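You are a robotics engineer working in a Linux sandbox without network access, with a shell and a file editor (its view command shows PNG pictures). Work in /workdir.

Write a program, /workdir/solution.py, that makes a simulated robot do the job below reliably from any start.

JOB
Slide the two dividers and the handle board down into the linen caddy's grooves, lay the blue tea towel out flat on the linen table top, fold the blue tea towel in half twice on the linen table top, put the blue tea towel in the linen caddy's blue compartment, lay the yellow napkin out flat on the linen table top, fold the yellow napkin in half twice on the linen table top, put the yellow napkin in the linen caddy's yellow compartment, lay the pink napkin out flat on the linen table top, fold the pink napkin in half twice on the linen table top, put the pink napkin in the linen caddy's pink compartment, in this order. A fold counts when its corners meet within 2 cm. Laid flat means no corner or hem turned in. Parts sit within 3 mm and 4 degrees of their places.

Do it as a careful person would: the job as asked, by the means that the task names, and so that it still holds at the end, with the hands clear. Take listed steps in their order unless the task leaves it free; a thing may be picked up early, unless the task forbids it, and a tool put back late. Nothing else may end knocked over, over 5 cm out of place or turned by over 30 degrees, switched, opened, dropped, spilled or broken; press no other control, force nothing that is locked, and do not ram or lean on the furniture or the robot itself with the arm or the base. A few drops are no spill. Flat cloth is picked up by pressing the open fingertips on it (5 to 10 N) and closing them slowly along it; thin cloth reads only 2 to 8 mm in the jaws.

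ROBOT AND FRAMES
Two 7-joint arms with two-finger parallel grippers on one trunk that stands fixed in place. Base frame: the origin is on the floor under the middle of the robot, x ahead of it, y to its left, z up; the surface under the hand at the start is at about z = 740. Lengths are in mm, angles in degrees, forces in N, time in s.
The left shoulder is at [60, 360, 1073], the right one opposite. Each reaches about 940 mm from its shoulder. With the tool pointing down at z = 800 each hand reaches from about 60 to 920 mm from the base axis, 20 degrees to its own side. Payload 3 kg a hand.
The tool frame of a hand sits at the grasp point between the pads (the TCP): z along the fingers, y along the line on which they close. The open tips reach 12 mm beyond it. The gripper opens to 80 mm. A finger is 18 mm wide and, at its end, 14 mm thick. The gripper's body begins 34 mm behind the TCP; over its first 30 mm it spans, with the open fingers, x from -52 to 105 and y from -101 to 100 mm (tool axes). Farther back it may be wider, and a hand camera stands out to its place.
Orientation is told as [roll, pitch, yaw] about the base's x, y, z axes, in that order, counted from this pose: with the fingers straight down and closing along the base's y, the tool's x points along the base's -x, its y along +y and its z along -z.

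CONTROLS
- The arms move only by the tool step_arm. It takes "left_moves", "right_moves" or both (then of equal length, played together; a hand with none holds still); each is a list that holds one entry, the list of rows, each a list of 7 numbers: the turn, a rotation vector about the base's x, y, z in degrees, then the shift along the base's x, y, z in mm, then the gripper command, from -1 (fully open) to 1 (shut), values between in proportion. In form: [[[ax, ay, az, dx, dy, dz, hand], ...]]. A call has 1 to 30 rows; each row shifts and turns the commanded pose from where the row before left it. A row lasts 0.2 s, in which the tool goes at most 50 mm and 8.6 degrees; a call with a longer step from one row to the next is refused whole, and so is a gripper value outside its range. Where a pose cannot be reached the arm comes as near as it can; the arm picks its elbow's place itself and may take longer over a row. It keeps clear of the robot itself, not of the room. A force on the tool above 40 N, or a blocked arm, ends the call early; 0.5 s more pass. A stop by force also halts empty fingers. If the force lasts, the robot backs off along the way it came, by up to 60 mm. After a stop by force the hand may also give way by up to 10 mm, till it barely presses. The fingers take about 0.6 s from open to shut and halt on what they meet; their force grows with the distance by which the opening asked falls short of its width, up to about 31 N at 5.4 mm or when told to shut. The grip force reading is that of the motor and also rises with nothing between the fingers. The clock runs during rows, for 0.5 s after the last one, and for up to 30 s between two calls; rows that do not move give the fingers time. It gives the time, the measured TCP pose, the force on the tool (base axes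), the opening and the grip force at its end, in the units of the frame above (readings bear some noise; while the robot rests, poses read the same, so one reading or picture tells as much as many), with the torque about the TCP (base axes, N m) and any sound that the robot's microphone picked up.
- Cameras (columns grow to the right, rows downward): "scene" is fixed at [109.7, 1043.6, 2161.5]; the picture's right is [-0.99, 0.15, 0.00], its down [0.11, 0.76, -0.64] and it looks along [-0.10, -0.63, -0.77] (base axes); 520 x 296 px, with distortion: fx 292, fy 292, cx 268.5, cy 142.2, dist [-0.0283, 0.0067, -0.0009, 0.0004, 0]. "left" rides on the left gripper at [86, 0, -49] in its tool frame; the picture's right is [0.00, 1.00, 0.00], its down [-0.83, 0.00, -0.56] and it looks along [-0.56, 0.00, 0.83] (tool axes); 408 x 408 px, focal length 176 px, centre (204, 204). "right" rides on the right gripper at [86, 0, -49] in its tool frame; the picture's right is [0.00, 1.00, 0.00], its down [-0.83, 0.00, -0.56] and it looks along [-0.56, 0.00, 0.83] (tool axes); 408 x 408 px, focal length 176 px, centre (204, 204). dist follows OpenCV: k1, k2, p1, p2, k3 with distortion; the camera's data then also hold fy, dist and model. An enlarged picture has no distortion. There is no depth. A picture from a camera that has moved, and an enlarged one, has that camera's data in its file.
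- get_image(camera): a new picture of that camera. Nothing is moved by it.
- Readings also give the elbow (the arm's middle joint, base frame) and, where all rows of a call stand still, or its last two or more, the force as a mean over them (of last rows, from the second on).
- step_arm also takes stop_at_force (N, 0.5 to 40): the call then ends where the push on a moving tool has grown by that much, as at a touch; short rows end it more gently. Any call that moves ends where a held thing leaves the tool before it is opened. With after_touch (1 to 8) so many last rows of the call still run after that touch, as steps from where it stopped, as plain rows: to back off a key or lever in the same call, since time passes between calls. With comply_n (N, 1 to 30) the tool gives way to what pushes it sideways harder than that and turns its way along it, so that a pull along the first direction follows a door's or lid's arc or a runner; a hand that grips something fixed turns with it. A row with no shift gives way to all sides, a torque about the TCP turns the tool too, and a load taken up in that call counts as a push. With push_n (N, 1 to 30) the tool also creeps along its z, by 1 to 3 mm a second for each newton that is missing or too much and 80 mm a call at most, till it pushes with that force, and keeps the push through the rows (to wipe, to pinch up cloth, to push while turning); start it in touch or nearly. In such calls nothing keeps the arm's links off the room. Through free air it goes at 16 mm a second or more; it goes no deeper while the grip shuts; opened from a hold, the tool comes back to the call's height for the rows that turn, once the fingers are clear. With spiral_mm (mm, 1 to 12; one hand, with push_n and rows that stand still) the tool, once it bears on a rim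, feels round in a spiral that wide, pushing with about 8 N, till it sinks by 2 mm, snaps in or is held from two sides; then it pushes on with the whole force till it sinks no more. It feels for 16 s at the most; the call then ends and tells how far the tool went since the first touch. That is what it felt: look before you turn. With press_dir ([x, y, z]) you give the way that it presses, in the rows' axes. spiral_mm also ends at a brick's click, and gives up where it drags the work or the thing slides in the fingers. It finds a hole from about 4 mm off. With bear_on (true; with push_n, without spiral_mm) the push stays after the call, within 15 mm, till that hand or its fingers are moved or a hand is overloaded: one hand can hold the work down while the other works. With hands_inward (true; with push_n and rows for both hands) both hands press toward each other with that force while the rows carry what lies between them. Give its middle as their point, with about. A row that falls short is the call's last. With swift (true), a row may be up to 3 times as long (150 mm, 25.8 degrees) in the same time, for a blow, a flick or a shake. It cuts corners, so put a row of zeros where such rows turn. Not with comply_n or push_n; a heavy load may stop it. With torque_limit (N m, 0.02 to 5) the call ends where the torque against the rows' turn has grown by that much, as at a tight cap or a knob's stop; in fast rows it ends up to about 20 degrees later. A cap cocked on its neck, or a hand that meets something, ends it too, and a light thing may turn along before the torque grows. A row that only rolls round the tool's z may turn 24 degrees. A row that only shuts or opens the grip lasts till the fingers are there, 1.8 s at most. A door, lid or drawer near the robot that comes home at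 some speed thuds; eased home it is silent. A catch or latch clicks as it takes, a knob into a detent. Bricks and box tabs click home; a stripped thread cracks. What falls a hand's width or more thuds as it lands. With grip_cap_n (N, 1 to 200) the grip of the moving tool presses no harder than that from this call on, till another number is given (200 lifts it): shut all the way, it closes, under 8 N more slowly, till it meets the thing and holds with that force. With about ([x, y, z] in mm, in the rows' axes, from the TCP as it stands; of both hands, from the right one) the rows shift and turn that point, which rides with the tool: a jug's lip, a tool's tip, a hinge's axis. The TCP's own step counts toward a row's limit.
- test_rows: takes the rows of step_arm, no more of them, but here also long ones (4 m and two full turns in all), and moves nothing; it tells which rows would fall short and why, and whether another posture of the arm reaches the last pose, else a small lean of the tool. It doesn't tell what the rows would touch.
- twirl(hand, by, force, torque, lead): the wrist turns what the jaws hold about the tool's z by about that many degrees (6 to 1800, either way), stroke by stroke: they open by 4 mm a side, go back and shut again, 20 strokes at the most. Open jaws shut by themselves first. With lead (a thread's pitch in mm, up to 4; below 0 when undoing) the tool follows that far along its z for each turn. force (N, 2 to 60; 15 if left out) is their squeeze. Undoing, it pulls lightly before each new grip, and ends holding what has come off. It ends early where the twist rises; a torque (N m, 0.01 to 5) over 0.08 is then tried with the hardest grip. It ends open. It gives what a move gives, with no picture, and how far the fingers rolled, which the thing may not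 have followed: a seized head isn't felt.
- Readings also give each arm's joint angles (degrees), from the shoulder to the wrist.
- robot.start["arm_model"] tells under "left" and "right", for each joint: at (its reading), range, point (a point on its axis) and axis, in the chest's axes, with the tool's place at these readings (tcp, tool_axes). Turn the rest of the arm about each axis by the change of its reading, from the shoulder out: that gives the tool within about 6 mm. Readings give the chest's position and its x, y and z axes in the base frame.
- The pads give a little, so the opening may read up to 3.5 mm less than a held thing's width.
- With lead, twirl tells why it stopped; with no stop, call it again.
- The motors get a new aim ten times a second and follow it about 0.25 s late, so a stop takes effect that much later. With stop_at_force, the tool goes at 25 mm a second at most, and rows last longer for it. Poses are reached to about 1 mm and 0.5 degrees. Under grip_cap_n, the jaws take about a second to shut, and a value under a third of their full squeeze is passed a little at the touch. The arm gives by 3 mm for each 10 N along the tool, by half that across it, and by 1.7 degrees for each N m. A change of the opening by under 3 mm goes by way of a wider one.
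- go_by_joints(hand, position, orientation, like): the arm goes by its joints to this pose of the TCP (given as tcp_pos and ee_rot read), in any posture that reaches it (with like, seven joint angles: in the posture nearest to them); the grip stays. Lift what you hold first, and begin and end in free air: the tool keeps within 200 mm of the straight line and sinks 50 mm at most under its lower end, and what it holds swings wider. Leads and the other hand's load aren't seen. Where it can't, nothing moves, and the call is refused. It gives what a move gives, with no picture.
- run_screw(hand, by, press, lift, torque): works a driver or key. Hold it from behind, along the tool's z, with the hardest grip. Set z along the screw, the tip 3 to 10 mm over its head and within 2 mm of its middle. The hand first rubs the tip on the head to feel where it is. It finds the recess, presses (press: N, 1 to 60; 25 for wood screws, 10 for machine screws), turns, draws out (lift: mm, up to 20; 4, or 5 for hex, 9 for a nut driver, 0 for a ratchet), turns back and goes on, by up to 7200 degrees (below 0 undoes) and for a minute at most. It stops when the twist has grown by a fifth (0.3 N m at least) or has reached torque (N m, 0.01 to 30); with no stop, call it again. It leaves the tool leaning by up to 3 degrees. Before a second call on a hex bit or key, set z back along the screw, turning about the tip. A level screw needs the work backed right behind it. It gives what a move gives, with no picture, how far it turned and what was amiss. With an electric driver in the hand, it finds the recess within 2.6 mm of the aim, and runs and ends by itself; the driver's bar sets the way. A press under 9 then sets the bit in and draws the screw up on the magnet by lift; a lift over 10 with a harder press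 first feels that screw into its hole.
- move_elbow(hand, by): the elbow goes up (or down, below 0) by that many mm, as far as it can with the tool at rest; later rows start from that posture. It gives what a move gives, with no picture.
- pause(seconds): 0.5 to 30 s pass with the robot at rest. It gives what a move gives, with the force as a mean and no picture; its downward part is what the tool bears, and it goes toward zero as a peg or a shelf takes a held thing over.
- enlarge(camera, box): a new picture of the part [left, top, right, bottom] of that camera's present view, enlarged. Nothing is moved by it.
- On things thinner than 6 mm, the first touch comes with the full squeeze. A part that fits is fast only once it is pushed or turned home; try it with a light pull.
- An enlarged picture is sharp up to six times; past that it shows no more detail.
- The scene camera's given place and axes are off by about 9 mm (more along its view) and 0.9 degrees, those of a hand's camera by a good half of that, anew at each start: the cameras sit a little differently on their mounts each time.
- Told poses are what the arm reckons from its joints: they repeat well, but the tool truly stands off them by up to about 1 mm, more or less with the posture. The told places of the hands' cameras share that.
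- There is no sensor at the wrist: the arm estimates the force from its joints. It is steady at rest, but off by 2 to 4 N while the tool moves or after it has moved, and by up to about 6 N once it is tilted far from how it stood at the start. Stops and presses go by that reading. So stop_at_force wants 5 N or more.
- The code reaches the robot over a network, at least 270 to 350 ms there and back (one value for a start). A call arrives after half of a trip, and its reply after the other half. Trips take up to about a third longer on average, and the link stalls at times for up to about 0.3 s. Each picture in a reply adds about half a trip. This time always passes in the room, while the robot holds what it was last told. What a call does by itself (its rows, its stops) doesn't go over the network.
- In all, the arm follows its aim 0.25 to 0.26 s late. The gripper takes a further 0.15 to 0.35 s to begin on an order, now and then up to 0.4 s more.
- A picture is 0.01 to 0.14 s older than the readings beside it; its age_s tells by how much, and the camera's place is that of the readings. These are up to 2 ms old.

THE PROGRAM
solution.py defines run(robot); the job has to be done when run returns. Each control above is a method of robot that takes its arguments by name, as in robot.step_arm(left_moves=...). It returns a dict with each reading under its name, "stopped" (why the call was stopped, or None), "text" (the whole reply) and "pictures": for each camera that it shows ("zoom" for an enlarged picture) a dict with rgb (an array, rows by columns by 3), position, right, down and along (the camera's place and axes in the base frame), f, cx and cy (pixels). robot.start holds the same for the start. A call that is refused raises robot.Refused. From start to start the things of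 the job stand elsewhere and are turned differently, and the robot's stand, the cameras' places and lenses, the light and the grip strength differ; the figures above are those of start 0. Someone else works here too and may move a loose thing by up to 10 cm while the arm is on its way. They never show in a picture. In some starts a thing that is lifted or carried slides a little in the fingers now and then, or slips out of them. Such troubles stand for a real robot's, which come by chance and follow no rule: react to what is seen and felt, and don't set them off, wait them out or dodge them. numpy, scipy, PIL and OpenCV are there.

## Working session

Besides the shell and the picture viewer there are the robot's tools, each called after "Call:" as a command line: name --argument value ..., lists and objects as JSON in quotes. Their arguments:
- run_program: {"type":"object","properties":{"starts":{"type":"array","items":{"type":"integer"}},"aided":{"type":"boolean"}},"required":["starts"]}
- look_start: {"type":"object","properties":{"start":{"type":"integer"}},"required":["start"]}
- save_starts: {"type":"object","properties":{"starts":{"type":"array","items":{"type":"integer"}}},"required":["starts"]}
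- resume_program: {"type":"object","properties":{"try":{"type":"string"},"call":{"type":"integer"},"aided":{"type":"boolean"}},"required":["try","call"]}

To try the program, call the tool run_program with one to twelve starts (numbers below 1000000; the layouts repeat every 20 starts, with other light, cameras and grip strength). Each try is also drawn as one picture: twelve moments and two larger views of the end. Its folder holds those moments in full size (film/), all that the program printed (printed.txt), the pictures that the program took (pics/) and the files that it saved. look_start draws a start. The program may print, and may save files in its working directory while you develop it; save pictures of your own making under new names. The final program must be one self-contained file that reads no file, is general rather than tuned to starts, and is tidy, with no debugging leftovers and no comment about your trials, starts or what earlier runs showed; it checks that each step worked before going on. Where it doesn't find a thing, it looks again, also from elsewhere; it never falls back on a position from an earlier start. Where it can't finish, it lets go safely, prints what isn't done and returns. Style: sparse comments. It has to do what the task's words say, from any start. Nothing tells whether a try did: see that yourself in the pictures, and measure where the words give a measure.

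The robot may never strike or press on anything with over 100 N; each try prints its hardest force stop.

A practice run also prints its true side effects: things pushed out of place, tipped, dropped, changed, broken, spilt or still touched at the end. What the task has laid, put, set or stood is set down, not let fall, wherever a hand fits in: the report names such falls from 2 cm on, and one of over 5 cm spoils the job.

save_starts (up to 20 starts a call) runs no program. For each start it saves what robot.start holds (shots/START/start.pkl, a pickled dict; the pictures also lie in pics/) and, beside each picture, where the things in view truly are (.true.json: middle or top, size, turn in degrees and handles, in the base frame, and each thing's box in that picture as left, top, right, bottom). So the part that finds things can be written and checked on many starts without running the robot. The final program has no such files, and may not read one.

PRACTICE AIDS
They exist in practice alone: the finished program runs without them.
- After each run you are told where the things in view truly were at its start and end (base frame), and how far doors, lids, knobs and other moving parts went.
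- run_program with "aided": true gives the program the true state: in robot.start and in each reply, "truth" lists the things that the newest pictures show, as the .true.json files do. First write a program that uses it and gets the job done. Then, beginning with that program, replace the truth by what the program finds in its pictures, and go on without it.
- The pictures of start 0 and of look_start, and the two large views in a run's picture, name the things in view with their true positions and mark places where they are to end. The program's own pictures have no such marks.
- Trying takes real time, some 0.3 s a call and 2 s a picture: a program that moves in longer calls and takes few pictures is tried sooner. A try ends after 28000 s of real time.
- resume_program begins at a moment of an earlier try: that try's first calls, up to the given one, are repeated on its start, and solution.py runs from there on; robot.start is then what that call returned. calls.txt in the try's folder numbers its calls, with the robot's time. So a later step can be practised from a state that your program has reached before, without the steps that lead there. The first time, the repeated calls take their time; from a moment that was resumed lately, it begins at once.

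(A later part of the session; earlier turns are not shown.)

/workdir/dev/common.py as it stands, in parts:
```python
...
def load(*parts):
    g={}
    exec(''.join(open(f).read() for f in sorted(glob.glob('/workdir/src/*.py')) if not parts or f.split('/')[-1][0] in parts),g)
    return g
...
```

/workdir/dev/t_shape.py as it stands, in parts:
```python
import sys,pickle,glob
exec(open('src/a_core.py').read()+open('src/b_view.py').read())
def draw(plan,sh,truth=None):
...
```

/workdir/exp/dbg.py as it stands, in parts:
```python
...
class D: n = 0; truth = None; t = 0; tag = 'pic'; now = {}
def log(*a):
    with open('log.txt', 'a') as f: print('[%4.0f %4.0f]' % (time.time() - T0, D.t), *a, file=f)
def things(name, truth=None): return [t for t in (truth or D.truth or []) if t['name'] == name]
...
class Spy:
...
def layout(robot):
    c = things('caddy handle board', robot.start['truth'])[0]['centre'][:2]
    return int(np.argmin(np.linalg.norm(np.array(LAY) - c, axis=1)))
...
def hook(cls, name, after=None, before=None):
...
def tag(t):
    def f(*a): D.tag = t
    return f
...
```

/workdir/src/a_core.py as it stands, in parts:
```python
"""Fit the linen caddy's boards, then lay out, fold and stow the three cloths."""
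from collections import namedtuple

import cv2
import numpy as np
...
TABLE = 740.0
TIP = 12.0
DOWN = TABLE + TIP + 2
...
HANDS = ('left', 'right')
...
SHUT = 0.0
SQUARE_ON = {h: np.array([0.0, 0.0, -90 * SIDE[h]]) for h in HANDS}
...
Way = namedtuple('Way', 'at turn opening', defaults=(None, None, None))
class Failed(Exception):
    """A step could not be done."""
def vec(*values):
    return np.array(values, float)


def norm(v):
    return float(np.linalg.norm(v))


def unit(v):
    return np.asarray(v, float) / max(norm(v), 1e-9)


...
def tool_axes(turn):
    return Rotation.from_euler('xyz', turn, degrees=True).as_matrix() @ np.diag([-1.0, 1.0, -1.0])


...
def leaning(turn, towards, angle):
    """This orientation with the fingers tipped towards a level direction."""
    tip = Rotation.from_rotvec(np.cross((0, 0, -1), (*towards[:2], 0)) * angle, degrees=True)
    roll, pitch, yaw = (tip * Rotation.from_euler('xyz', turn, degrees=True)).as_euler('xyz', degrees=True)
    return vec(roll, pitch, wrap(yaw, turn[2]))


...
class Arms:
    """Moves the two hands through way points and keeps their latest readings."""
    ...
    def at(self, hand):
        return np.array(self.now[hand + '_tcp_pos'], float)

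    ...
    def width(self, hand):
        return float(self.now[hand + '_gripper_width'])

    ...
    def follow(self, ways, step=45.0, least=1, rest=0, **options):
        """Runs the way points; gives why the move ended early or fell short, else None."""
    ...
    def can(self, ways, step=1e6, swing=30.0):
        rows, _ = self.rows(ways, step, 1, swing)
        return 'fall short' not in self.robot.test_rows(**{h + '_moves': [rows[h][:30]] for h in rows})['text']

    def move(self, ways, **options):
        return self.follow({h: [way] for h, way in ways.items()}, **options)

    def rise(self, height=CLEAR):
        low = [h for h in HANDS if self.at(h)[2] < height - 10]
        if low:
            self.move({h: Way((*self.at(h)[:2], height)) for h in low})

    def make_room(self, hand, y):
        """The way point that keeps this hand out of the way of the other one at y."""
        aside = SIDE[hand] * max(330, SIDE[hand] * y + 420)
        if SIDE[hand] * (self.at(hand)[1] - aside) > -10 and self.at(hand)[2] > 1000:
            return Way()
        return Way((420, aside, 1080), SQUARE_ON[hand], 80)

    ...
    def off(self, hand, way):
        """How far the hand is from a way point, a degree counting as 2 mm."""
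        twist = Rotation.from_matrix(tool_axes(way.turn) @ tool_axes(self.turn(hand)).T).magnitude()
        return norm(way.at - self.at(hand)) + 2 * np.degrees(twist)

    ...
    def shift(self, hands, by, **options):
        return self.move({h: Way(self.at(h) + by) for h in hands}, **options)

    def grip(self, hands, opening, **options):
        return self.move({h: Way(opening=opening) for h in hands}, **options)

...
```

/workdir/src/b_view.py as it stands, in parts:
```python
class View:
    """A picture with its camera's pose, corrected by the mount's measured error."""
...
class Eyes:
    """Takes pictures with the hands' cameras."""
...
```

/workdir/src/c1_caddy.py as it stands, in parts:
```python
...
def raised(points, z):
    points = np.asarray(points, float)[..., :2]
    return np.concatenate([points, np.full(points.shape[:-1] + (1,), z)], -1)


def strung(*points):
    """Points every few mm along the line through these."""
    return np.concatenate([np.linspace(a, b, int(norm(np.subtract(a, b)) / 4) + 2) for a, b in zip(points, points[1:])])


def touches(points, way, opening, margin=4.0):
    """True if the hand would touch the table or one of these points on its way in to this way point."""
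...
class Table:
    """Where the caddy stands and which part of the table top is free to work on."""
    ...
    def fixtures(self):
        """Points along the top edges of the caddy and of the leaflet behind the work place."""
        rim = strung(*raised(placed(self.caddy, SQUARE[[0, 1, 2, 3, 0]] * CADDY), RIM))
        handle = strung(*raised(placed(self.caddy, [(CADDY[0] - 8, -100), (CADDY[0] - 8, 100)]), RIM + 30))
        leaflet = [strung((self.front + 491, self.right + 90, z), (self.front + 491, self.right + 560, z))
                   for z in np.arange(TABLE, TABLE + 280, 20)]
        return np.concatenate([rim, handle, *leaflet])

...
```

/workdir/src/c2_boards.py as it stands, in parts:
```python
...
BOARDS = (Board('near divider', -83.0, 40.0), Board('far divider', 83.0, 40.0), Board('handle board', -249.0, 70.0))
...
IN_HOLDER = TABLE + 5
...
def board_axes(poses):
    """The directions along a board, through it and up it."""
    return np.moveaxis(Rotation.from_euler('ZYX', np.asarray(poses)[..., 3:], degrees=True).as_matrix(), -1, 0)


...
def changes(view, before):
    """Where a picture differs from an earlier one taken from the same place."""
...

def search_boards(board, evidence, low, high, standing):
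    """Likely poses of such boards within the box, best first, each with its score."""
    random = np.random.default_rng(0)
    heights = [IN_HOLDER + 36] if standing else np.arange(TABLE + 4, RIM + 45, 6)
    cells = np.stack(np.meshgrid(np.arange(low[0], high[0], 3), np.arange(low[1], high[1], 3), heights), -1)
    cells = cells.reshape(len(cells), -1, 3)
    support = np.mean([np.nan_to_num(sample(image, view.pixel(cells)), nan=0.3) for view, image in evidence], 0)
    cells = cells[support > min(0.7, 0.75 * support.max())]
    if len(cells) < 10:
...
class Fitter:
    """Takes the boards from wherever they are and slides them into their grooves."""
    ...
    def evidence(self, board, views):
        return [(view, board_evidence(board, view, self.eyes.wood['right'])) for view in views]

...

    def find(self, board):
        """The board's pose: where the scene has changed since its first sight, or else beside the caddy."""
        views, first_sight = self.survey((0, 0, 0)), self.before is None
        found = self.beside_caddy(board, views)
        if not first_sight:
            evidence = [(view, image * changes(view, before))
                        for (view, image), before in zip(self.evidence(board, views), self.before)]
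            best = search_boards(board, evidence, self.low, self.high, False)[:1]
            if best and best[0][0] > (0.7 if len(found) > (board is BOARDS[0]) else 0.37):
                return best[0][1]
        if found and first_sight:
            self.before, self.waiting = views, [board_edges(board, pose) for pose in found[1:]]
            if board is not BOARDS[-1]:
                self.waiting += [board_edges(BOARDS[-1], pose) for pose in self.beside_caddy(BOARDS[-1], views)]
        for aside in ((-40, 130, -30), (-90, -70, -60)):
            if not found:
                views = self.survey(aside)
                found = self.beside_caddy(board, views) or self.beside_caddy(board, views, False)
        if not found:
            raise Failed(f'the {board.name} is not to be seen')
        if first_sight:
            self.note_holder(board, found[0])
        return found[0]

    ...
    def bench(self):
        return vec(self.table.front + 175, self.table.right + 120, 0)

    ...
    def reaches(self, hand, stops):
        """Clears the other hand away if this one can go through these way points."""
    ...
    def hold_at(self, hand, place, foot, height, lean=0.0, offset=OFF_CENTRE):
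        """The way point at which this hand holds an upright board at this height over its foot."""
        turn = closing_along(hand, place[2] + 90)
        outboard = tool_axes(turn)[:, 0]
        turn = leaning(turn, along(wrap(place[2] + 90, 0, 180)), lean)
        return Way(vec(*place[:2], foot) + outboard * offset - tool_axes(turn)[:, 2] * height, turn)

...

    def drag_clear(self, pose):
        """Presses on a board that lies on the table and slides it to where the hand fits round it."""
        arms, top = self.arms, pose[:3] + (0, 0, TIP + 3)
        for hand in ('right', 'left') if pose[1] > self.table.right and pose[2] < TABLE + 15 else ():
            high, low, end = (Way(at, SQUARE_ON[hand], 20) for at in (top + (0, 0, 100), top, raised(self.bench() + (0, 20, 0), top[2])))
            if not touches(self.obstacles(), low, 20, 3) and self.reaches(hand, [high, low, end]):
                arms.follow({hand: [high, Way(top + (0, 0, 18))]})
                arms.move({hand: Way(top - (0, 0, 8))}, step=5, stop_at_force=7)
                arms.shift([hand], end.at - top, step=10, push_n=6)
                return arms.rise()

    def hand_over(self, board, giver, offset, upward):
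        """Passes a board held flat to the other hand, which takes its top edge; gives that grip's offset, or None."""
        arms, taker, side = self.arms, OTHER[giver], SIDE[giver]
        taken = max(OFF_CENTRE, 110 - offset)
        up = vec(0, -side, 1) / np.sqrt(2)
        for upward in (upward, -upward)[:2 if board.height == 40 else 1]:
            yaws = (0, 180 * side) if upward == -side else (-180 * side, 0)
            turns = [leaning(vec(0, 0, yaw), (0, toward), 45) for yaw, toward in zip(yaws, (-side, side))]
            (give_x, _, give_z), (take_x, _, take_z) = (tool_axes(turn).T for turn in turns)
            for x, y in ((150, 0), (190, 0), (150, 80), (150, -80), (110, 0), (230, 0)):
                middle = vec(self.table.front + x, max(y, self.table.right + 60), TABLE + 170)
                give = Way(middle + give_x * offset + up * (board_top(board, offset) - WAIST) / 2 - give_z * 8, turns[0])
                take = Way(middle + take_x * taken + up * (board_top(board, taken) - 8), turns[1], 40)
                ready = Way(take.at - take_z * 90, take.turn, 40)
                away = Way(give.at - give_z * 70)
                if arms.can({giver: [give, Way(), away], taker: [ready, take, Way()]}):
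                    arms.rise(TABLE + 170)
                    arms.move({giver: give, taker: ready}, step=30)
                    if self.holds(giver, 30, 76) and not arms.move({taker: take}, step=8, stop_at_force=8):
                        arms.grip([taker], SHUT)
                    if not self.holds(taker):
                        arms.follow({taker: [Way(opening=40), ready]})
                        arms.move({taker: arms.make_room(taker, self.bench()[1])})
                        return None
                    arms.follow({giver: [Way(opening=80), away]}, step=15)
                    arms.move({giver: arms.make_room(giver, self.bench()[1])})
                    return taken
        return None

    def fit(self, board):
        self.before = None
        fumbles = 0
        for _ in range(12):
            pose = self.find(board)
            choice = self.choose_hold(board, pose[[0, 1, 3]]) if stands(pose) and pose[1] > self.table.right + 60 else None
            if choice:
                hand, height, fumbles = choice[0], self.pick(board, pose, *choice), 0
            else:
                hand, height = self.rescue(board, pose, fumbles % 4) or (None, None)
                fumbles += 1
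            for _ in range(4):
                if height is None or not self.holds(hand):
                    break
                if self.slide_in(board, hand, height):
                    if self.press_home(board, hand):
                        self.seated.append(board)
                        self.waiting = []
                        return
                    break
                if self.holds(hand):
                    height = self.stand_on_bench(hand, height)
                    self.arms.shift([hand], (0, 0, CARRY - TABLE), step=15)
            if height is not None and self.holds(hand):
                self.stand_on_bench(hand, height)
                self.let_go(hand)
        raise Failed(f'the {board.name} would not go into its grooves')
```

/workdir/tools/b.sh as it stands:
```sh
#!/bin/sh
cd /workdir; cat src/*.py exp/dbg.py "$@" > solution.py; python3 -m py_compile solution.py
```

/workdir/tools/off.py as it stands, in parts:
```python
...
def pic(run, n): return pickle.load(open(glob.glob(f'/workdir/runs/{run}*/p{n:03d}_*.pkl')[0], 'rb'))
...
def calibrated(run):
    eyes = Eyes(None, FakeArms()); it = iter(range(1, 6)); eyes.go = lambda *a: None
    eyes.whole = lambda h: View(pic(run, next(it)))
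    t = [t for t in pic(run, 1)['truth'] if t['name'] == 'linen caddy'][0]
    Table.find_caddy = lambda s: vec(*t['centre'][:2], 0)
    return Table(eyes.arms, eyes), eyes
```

```bash
cd /workdir; cat runs/068_start235/log.txt | cut -c1-260; sed -n 80,96p runs/068_start235/calls.txt | cut -c1-260; cat exp/dbg.py; cat tools/off.py; cat tools/fv.py
```

```text
[   0    0] layout 15
[ 172   91] seated near divider
[ 183   98] REACH right (row 6: the arm is stretched; short by 4.0 mm and 1.0 degrees) [680.2, -163.9, 1086.4]
[ 308  159] seated far divider
[ 319  166] REACH right (row 6: the arm is stretched; short by 4.0 mm and 1.0 degrees) [679.7, -165.8, 1087.3]
[ 366  190] REACH right (row 6: the arm is stretched; short by 4.0 mm and 1.0 degrees) [680.9, -164.4, 1085.2]
[ 416  217] REACH right (row 6: the arm is stretched; short by 4.0 mm and 1.0 degrees) [679.7, -164.6, 1088.1]
[ 475  246] rescue handle board [ 730.  -74.  765. -100.    2.  -63.]
[ 475  246] drag
[ 475  246] rescued None
[ 487  255] REACH right (row 6: the arm is stretched; short by 4.0 mm and 1.0 degrees) [679.6, -163.6, 1087.4]
[ 579  307] REACH right (row 6: the arm is stretched; short by 3.0 mm and 0.0 degrees) [680.0, -165.0, 1086.9]
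[ 627  336] REACH right (row 1: joint 4 at its end (1 is at the shoulder); short by 15.0 mm and 3.0 degrees) [677.3, -175.3, 1089.7]
[ 718  389] REACH right (row 6: the arm is stretched; short by 4.0 mm and 1.0 degrees) [679.7, -165.5, 1087.7]
[ 760  414] REACH right (row 6: the arm is stretched; short by 4.0 mm and 1.0 degrees) [679.2, -164.9, 1088.2]
[ 802  439] REACH right (row 6: the arm is stretched; short by 4.0 mm and 1.0 degrees) [680.0, -165.8, 1086.9]
[ 831  457] FAILED the handle board would not go into its grooves
[ 831  457] END
80 169.3 s enlarge
81 170.8 s test_rows
82 171.8 s step_arm
83 174.8 s step_arm
84 175.2 s enlarge
85 176.4 s step_arm
86 178.6 s step_arm
87 180.6 s step_arm
88 182.9 s step_arm
89 185.9 s step_arm
90 186.2 s enlarge
91 189.6 s step_arm
92 189.9 s enlarge
93 193.7 s step_arm
94 194.0 s enlarge
95 196.3 s test_rows
96 198.1 s step_arm


import time, pickle
np.set_printoptions(precision=1, suppress=True, linewidth=200)
T0 = time.time()
class D: n = 0; truth = None; t = 0; tag = 'pic'; now = {}
def log(*a):
    with open('log.txt', 'a') as f: print('[%4.0f %4.0f]' % (time.time() - T0, D.t), *a, file=f)
def things(name, truth=None): return [t for t in (truth or D.truth or []) if t['name'] == name]
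def cs(name):
    t = things(name)
    if not t: return None
    C = np.array(t[0]['own_corners'])
    return f"{C.astype(int).tolist()} o={t[0]['lies_open']} top={t[0]['top_z']:.0f}".replace(', ', ',')
def sides(name):
    t = things(name)
    if not t: return None
    C = np.array(t[0]['own_corners']); return np.linalg.norm(C - np.roll(C, -1, 0), axis=1).astype(int).tolist()
class Spy:
    def __init__(s, robot):
        s.robot = robot; s.start = robot.start; s.Refused = robot.Refused; D.truth = robot.start.get('truth'); D.now = dict(robot.start)
    def __getattr__(s, name):
        def call(**k):
            r = getattr(s.robot, name)(**k)
            if r.get('truth'): D.truth = r['truth']
            if 'time_s' in r and 'left_tcp_pos' in r: D.t = r['time_s']; D.now.update(r)
            if name != 'test_rows':
                if r.get('stopped') and 'stop_at_force' not in k: log('STOP', r['stopped'][:90], list(k), [(D.now[h + '_tcp_pos'], D.now[h + '_force']) for h in HANDS] if 'limit' in r['stopped'] else '')
                for l in r['text'].split('\n'):
                    if 'out of reach' in l: log('REACH', l[:5], l[l.find('('):][:130], D.now[l.split()[0] + '_tcp_pos'])
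            for cam, p in (r.get('pictures') or {}).items():
                D.n += 1; n = 'p%03d_%s' % (D.n, D.tag)
                pickle.dump({**p, 'truth': r.get('truth'), 'hand': k.get('camera'), 'state': {a: v for a, v in D.now.items() if a not in ('pictures', 'text', 'truth', 'arm_model')}}, open(n + '.pkl', 'wb'))
            return r
        return call
def draw(plan, sh, name=None, marks=(), text=''):
    im = np.clip(plan.rgb * 1.2, 0, 255).astype(np.uint8)[..., ::-1].copy()
    P = lambda p: tuple(int(round(v)) for v in (np.array(p[:2]) - plan.low)[::-1])
    if sh is not None:
        for c in sh.corners:
            if c.quality > .15:
                cv2.circle(im, P(c.at), 3, (0, 0, 255), -1); cv2.putText(im, '%d' % min(9, c.quality * 10), P(c.at - c.inward * 16), 0, .6, (255, 255, 255), 2)
    for t in things(name):
        for c in t['own_corners']: cv2.drawMarker(im, P(c), (255, 255, 0), cv2.MARKER_TILTED_CROSS, 12, 2)
    for m in marks: cv2.circle(im, P(m), 11, (0, 255, 0), 2)
    cv2.putText(im, text, (4, 22), 0, .7, (255, 255, 255), 2)
    cv2.imwrite('v%03d.png' % D.n, im)
LAY = [[809.0, -18.0], [721.0, -40.0], [761.0, -163.0], [770.0, -61.0], [771.0, -183.0], [824.0, -4.0], [770.0, -195.0], [811.0, -50.0], [787.0, -100.0], [671.0, 31.0], [865.0, -122.0], [824.0, -167.0], [809.0, -129.0], [785.0, 75.0], [813.0, -46.0], [720.0, -61.0], [817.0, -20.0], [832.0, -146.0], [768.0, 90.0], [771.0, -191.0]]
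def layout(robot):
    c = things('caddy handle board', robot.start['truth'])[0]['centre'][:2]
    return int(np.argmin(np.linalg.norm(np.array(LAY) - c, axis=1)))
NAMES = ['blue tea towel', 'yellow napkin', 'pink napkin']
def hook(cls, name, after=None, before=None):
    f = getattr(cls, name)
    def g(self, *a, **k):
        if before: before(self, *a)
        r = f(self, *a, **k)
        if after:
            o = after(self, r, *a)
            if o is not None: return o
        return r
    setattr(cls, name, g)
def tag(t):
    def f(*a): D.tag = t
    return f
def boards(): return [(t['centre'], t['yaw'], t['tilt']) for t in D.truth or [] if 'board' in t['name'] or 'div' in t['name']]
import sys, glob, pickle, numpy as np, cv2
src = ''.join(open(f).read() for f in sorted(glob.glob('/workdir/src/*.py'))); exec(src)
np.set_printoptions(precision=1, suppress=True, linewidth=200)
def pic(run, n): return pickle.load(open(glob.glob(f'/workdir/runs/{run}*/p{n:03d}_*.pkl')[0], 'rb'))
class FakeArms:
    def __init__(s): s.now = {}
    at = Arms.at; turn = Arms.turn
def calibrated(run):
    eyes = Eyes(None, FakeArms()); it = iter(range(1, 6)); eyes.go = lambda *a: None
    eyes.whole = lambda h: View(pic(run, next(it)))
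    t = [t for t in pic(run, 1)['truth'] if t['name'] == 'linen caddy'][0]
    Table.find_caddy = lambda s: vec(*t['centre'][:2], 0)
    return Table(eyes.arms, eyes), eyes
import sys, pickle, glob, re, numpy as np, cv2
# fv.py out run:picnumber ... : raw pictures with the true corners marked
ims = []
for a in sys.argv[2:]:
    d, n = a.split(':'); f = glob.glob(f'runs/{d}*/p{int(n):03d}_*.pkl')[0]; p = pickle.load(open(f, 'rb'))
    im = np.ascontiguousarray(p['rgb'][..., ::-1]); print(f, im.shape, round(p['f']))
    im = cv2.resize(im, (520, 520), interpolation=cv2.INTER_AREA); cv2.putText(im, a, (4, 16), 0, .5, (0, 255, 255), 1); ims.append(im)
while len(ims) % 3: ims.append(0 * ims[0])
cv2.imwrite(sys.argv[1], np.vstack([np.hstack(ims[i:i + 3]) for i in range(0, len(ims), 3)]))
```

```bash
cd /workdir; cat > /tmp/a.py <<'E'
exec(open('/workdir/tools/off.py').read())
p=pic('068_start235',21)
for t in p['truth']: print({k:v for k,v in t.items() if k not in ('own_corners','box')})
print(p['state']['right_tcp_pos'],p['state']['right_ee_rot'])
for n in (22,25,26):
    p=pic('068_start235',n); print(n,p['state']['right_tcp_pos'],p['state']['right_gripper_width'],[(t['name'],t['centre'],t.get('yaw'),t.get('tilt')) for t in p['truth'] if 'handle' in t['name'] or 'holder' in t['name']])
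T,e=calibrated('068_start235'); print(T.front,T.right,T.caddy)
E
python3 /tmp/a.py; python3 tools/fv.py view/a.png 068_start235:21 068_start235:23 068_start235:25
```

```text
{'name': 'caddy handle board', 'centre': [723.0, -61.0, 780.0], 'size': [239.0, 6.0, 70.0], 'yaw': -102.0, 'tilt': 5, 'foot_top_z': [745.0, 815.0]}
{'name': 'white divider', 'centre': [493.0, -392.0, 768.0], 'size': [239.0, 6.0, 40.0], 'yaw': -90.0, 'tilt': 0, 'foot_top_z': [748.0, 788.0]}
{'name': 'white divider', 'centre': [659.0, -391.0, 768.0], 'size': [239.0, 6.0, 40.0], 'yaw': -90.0, 'tilt': 0, 'foot_top_z': [748.0, 788.0]}
{'name': 'blue tea towel', 'centre': [500.0, 7.0, 756.0], 'corners': [[382.0, -31.0, 741.0], [600.0, -100.0, 756.0], [633.0, 28.0, 760.0], [446.0, 99.0, 742.0]], 'top_z': 802.0, 'lies_open': 0.41}
{'name': 'linen table top', 'top': [624.0, -11.0, 740.0], 'size': [1088.0, 690.0], 'yaw': -90.0}
{'name': "linen caddy's blue compartment", 'top': [576.0, -392.0, 748.0], 'size': [228.0, 158.0], 'yaw': -90.0}
{'name': 'yellow napkin', 'centre': [412.0, 362.0, 758.0], 'corners': [[313.0, 318.0, 741.0], [477.0, 277.0, 771.0], [525.0, 413.0, 742.0], [324.0, 442.0, 748.0]], 'top_z': 799.0, 'lies_open': 0.33}
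{'name': "linen caddy's yellow compartment", 'top': [410.0, -391.0, 748.0], 'size': [228.0, 158.0], 'yaw': -90.0}
{'name': 'pink napkin', 'centre': [631.0, 362.0, 754.0], 'corners': [[560.0, 269.0, 756.0], [630.0, 211.0, 744.0], [699.0, 455.0, 741.0], [635.0, 485.0, 741.0]], 'top_z': 797.0, 'lies_open': 0.41}
{'name': "linen caddy's pink compartment", 'top': [742.0, -392.0, 748.0], 'size': [228.0, 158.0], 'yaw': -90.0}
{'name': 'slotted holder', 'centre': [683.0, -53.0, 748.0], 'size': [140.0, 110.0, 17.0], 'yaw': -102.0, 'tilt': 0, 'foot_top_z': [740.0, 757.0]}
{'name': 'caddy leaflet', 'centre': [868.0, 50.0, 873.0], 'size': [420.0, 193.0, 265.0], 'yaw': -90.0, 'tilt': 0, 'foot_top_z': [740.0, 1005.0]}
{'name': 'linen caddy', 'centre': [576.0, -392.0, 779.0], 'size': [250.0, 524.0, 78.0], 'yaw': -90.0, 'tilt': 0, 'foot_top_z': [740.0, 818.0]}
[716.3, -100.6, 861.3] [0.1, 0.2, 80.5]
22 [442.4, -230.6, 1159.6] 79.6 [('caddy handle board', [746.0, -79.0, 769.0], -101.0, 72)]
25 [707.9, -116.1, 861.5] 51.8 [('caddy handle board', [746.0, -79.0, 769.0], -101.0, 72), ('slotted holder', [682.0, -53.0, 748.0], -101.0, 0)]
26 [442.8, -230.5, 1159.2] 79.9 [('caddy handle board', [746.0, -79.0, 769.0], -101.0, 72)]
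277.62330090293614 -267.91992702495367 [ 576.1 -393.8    0.2]
runs/068_start235/p021_find.pkl (408, 408, 3) 296
runs/068_start235/p023_find.pkl (408, 408, 3) 235
runs/068_start235/p025_find.pkl (408, 408, 3) 296
```

View /workdir/view/a.png

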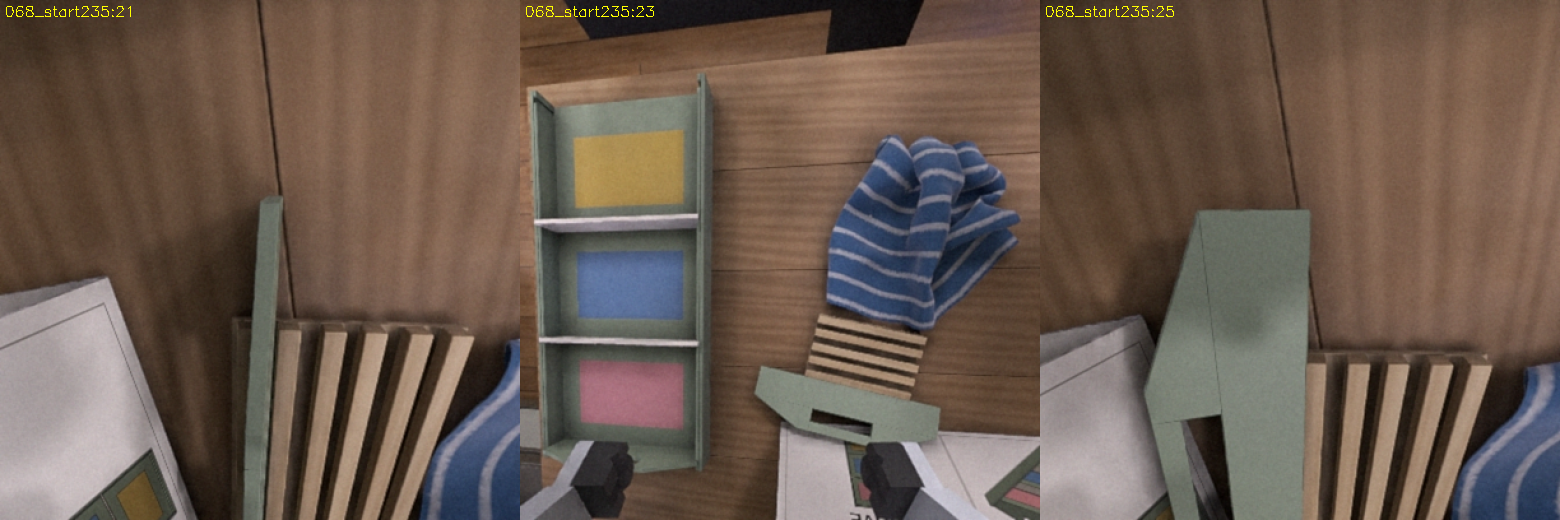

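```bash
cd /workdir; cat > /tmp/a.py <<'E'
exec(open('/workdir/tools/off.py').read())
import json
rows=[]
for d in sorted(glob.glob('/workdir/shots/*')):
    th={}
    for f in glob.glob(d+'/pics/*.true.json'):
        j=json.load(open(f)); j=j if isinstance(j,list) else j.get('things',j)
        for t in j: th[t['name']]=t
    if 'caddy leaflet' in th:
        c=np.array(th['linen caddy']['centre'][:2]); rows.append((d[-3:], (np.array(th['caddy leaflet']['centre'][:2])-c).tolist(), th['caddy leaflet']['yaw'], (np.array(th['linen table top']['top'][:2])-c).tolist()))
print(rows[:24])
T,e=calibrated('068_start235'); F=Fitter(e.arms,e,T); b=BOARDS[2]
V=lambda ns:[View(pic('068_start235',n),e.mount['right']) for n in ns]
before=V((18,19,20))
for ns in ((18,19,20),(22,23,24),(26,27,28)):
    views=V(ns)
    ev=F.evidence(b,views)
    print('standing',search_boards(b,ev,(F.low[0],T.right+60),F.high,True)[:1])
    print('free',search_boards(b,ev,(F.low[0],T.right+60),F.high,False)[:1])
    print('changed',search_boards(b,[(v,im*changes(v,bf)) for (v,im),bf in zip(ev,before)],F.low,F.high,False)[:1])
E
python3 /tmp/a.py
```

```text
[('s/1', [292.0, 445.0], -90.0, [48.0, 384.0]), ('/10', [292.0, 445.0], -90.0, [48.0, 384.0]), ('/11', [293.0, 426.0], -91.0, [48.0, 384.0]), ('/14', [298.0, 429.0], -89.0, [48.0, 384.0]), ('/15', [292.0, 445.0], -90.0, [48.0, 384.0]), ('s/8', [297.0, 446.0], -90.0, [48.0, 384.0]), ('s/9', [292.0, 445.0], -90.0, [48.0, 384.0])]
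standing [(np.float64(0.530025064945221), array([723.4, -56.2, 765. ,  80.2,   0. ,   0. ]))]
free [(np.float64(0.7700121402740479), array([719.7, -61. , 768.3,  79.7,  -2.8,   5.9]))]
changed [(np.float64(0.15944446623325348), array([278.4,   6.6, 842.8,  97.7,  30.7,   3.1]))]
standing [(np.float64(0.46050509810447693), array([717. , -70.5, 765. ,  79.3,   0. ,   0. ]))]
free [(np.float64(0.6662227511405945), array([729.8, -75.6, 764.5,  80.1,  -2.8,  66.9]))]
changed [(np.float64(0.6819388270378113), array([730.3, -74.8, 764. ,  80. ,  -2.6,  68. ]))]
standing [(np.float64(0.4523811638355255), array([ 716.2,  -71.6,  765. , -100.6,    0. ,    0. ]))]
free [(np.float64(0.664046049118042), array([727.7, -79. , 766.9,  80. ,  -3.1,  61.6]))]
changed [(np.float64(0.6668171286582947), array([728.4, -78.2, 765.5, -99.8,   2.8, -58.8]))]
```

```bash
cd /workdir; python3 - <<'E'
import re
p='src/c1_caddy.py'; s=open(p).read()
old=s[s.index("        leaflet = [strung("):s.index("        return np.concatenate([rim, handle")]
new='''        leaflet = [strung(*((self.front + 491 + 0.3 * up, self.right + y, TABLE + up) for y in (90, 560)))
                   for up in range(0, 280, 20)]
'''
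s=s.replace(old,new).replace("the caddy and of the leaflet behind","the caddy and on the leaflet's sloping face behind").replace("Points along the top edges of the caddy and on","Points along the top edges of the caddy and on")
open(p,'w').write(s)
p='src/c2_boards.py'; s=open(p).read()
old=s[s.index("    def drag_clear("):s.index("    def hand_over(")]
new='''    def drag_clear(self, pose):
        """Presses on a board that lies where no grip fits, and slides it towards the free table."""
        arms, obstacles, goal = self.arms, self.obstacles(), self.bench()[:2]
        spots = sorted((pose[:3] + board_axes(pose)[0] * run for run in (-75, 0, 75)), key=lambda spot: norm(spot[:2] - goal))
        stances = product(spots, (0, 15, 30), (('right', 0), ('right', 90), ('left', 0), ('left', -90)))
        for spot, lean, (hand, yaw) in stances if pose[1] > self.table.right else ():
            turn = leaning(vec(0, 0, yaw), vec(1, 0), lean)
            fingers = tool_axes(turn)[:, 2]
            pull = raised(unit(goal - spot[:2]) * min(200, norm(goal - spot[:2])), 0)
            touch = Way(spot + (0, 0, 3) - TIP * fingers, turn, SHUT)
            high, low = (touch._replace(at=touch.at - fingers * back) for back in (100, 18))
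            if not touches(obstacles, touch, SHUT, 3) and self.reaches(hand, [high, touch, Way(touch.at + pull)]):
                arms.follow({hand: [high, low]})
                arms.move({hand: Way(raised(touch.at, DOWN))}, step=5, stop_at_force=6)
                arms.shift([hand], pull, step=7, push_n=6)
                return arms.rise()

'''
s=s.replace(old,new)
s=s.replace("def find(self, board):","def find(self, board, fumbles):").replace("(0.7 if len(found) > (board is BOARDS[0]) else 0.37)","(0.55 + 0.08 * fumbles if len(found) > (board is BOARDS[0]) else 0.37)").replace("pose = self.find(board)","pose = self.find(board, fumbles)")
open(p,'w').write(s)
p='src/a_core.py'; s=open(p).read()
s=s.replace("from collections import namedtuple\n","from collections import namedtuple\nfrom itertools import product\n"); open(p,'w').write(s)
E
cat > exp/k6.py <<'E'

def dump(a, T, F, t, b):
    place = vec(*t['centre'][:2], t['yaw']); h = 'right'
    for lean in (0, 6, 12, 18):
        hold = F.hold_at(h, place, IN_HOLDER, b.height - 7, lean, 20); up = Way(hold.at - tool_axes(hold.turn)[:, 2] * 30 + (0, 0, 70), hold.turn, 28)
        if a.can({h: [up, hold]}): break
    a.follow({h: [up, Way(hold.at - tool_axes(hold.turn)[:, 2] * 30), hold, Way(), Way(opening=SHUT)]}, step=30)
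    a.follow({h: [Way(hold.at + (0, 0, 40)), Way(hold.at + (-40, 0, 140)), Way((400, T.right - 450, 900), SQUARE_ON[h]), Way(opening=40)]})
def dropped(s, r, board, pose, hand, *a):
    if r and D.drop is not None:
        dx, tilt = D.drop; D.drop = None; A = s.arms
        A.move({hand: Way(A.at(hand) + (dx, 0, 0), leaning(A.turn(hand), vec(1, 0), tilt))}); A.grip([hand], 14, rest=3); A.grip([hand], SHUT); log('DROPPED')
hook(Fitter, 'pick', dropped)
def on_find(s, r, b, f):
    log('find', r.round(), 'true', [(t['centre'], t['yaw'], t['tilt']) for t in tb(b)], [(t['centre'][:2], t['yaw']) for t in things('slotted holder')])
    if D.t > 330: raise Failed('too long')
def tb(board): return things('white divider' if board.height == 40 else 'caddy handle board')
hook(Fitter, 'find', on_find, tag('find')); hook(Fitter, 'rescue', lambda s, r, *a: log('rescued', r), lambda s, b, p, k: log('rescue', b.name, p.round()))
hook(Fitter, 'slide_in', lambda s, r, *a: None if r else log('NOT IN', [s.arms.width(h) for h in HANDS])); hook(Fitter, 'drag_clear', None, lambda s, p: log('drag'))
hook(Fitter, 'hand_over', lambda s, r, *a: log('handed', r))
hook(Fitter, 'fit', lambda s, r, b: log('seated', b.name))
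CASES = {0: (2, 10, -8), 1: (2, 12, -10), 2: (2, 8, -6), 4: (2, 14, -4), 5: (2, 6, -10), 8: (2, 0, 6), 10: (2, 8, -8), 13: (2, 12, -8), 15: (2, 10, -6),
         9: (1, 12, -8), 11: (1, 14, -8), 18: (0, 10, -6)}
def run(robot):
    robot = Spy(robot); k = layout(robot); which, *D.drop = CASES[k]; log('layout', k); truth = robot.start['truth']
    a = Arms(robot); e = Eyes(robot, a)
    try:
        T = Table(a, e); F = Fitter(a, e, T); a.move({'left': a.make_room('left', 150)})
        ts = sorted([t for t in truth if 'board' in t['name'] or 'div' in t['name']], key=lambda t: t['centre'][0])
        for t, b in list(zip(ts, BOARDS))[:which]: dump(a, T, F, t, b)
        F.fit(BOARDS[which])
    except Failed as f: log('FAILED', f)
    except Exception:
        import traceback; log(traceback.format_exc()[-700:])
    log('END')
E
tools/b.sh exp/k6.py; sed -n '/def fixtures/,/return np.conc/p' src/c1_caddy.py
```

```text
    def fixtures(self):
        """Points along the top edges of the caddy and on the leaflet's sloping face behind the work place."""
        rim = strung(*raised(placed(self.caddy, SQUARE[[0, 1, 2, 3, 0]] * CADDY), RIM))
        handle = strung(*raised(placed(self.caddy, [(CADDY[0] - 8, -100), (CADDY[0] - 8, 100)]), RIM + 30))
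        leaflet = [strung(*((self.front + 491 + 0.3 * up, self.right + y, TABLE + up) for y in (90, 560)))
                   for up in range(0, 280, 20)]
        return np.concatenate([rim, handle, *leaflet])
```

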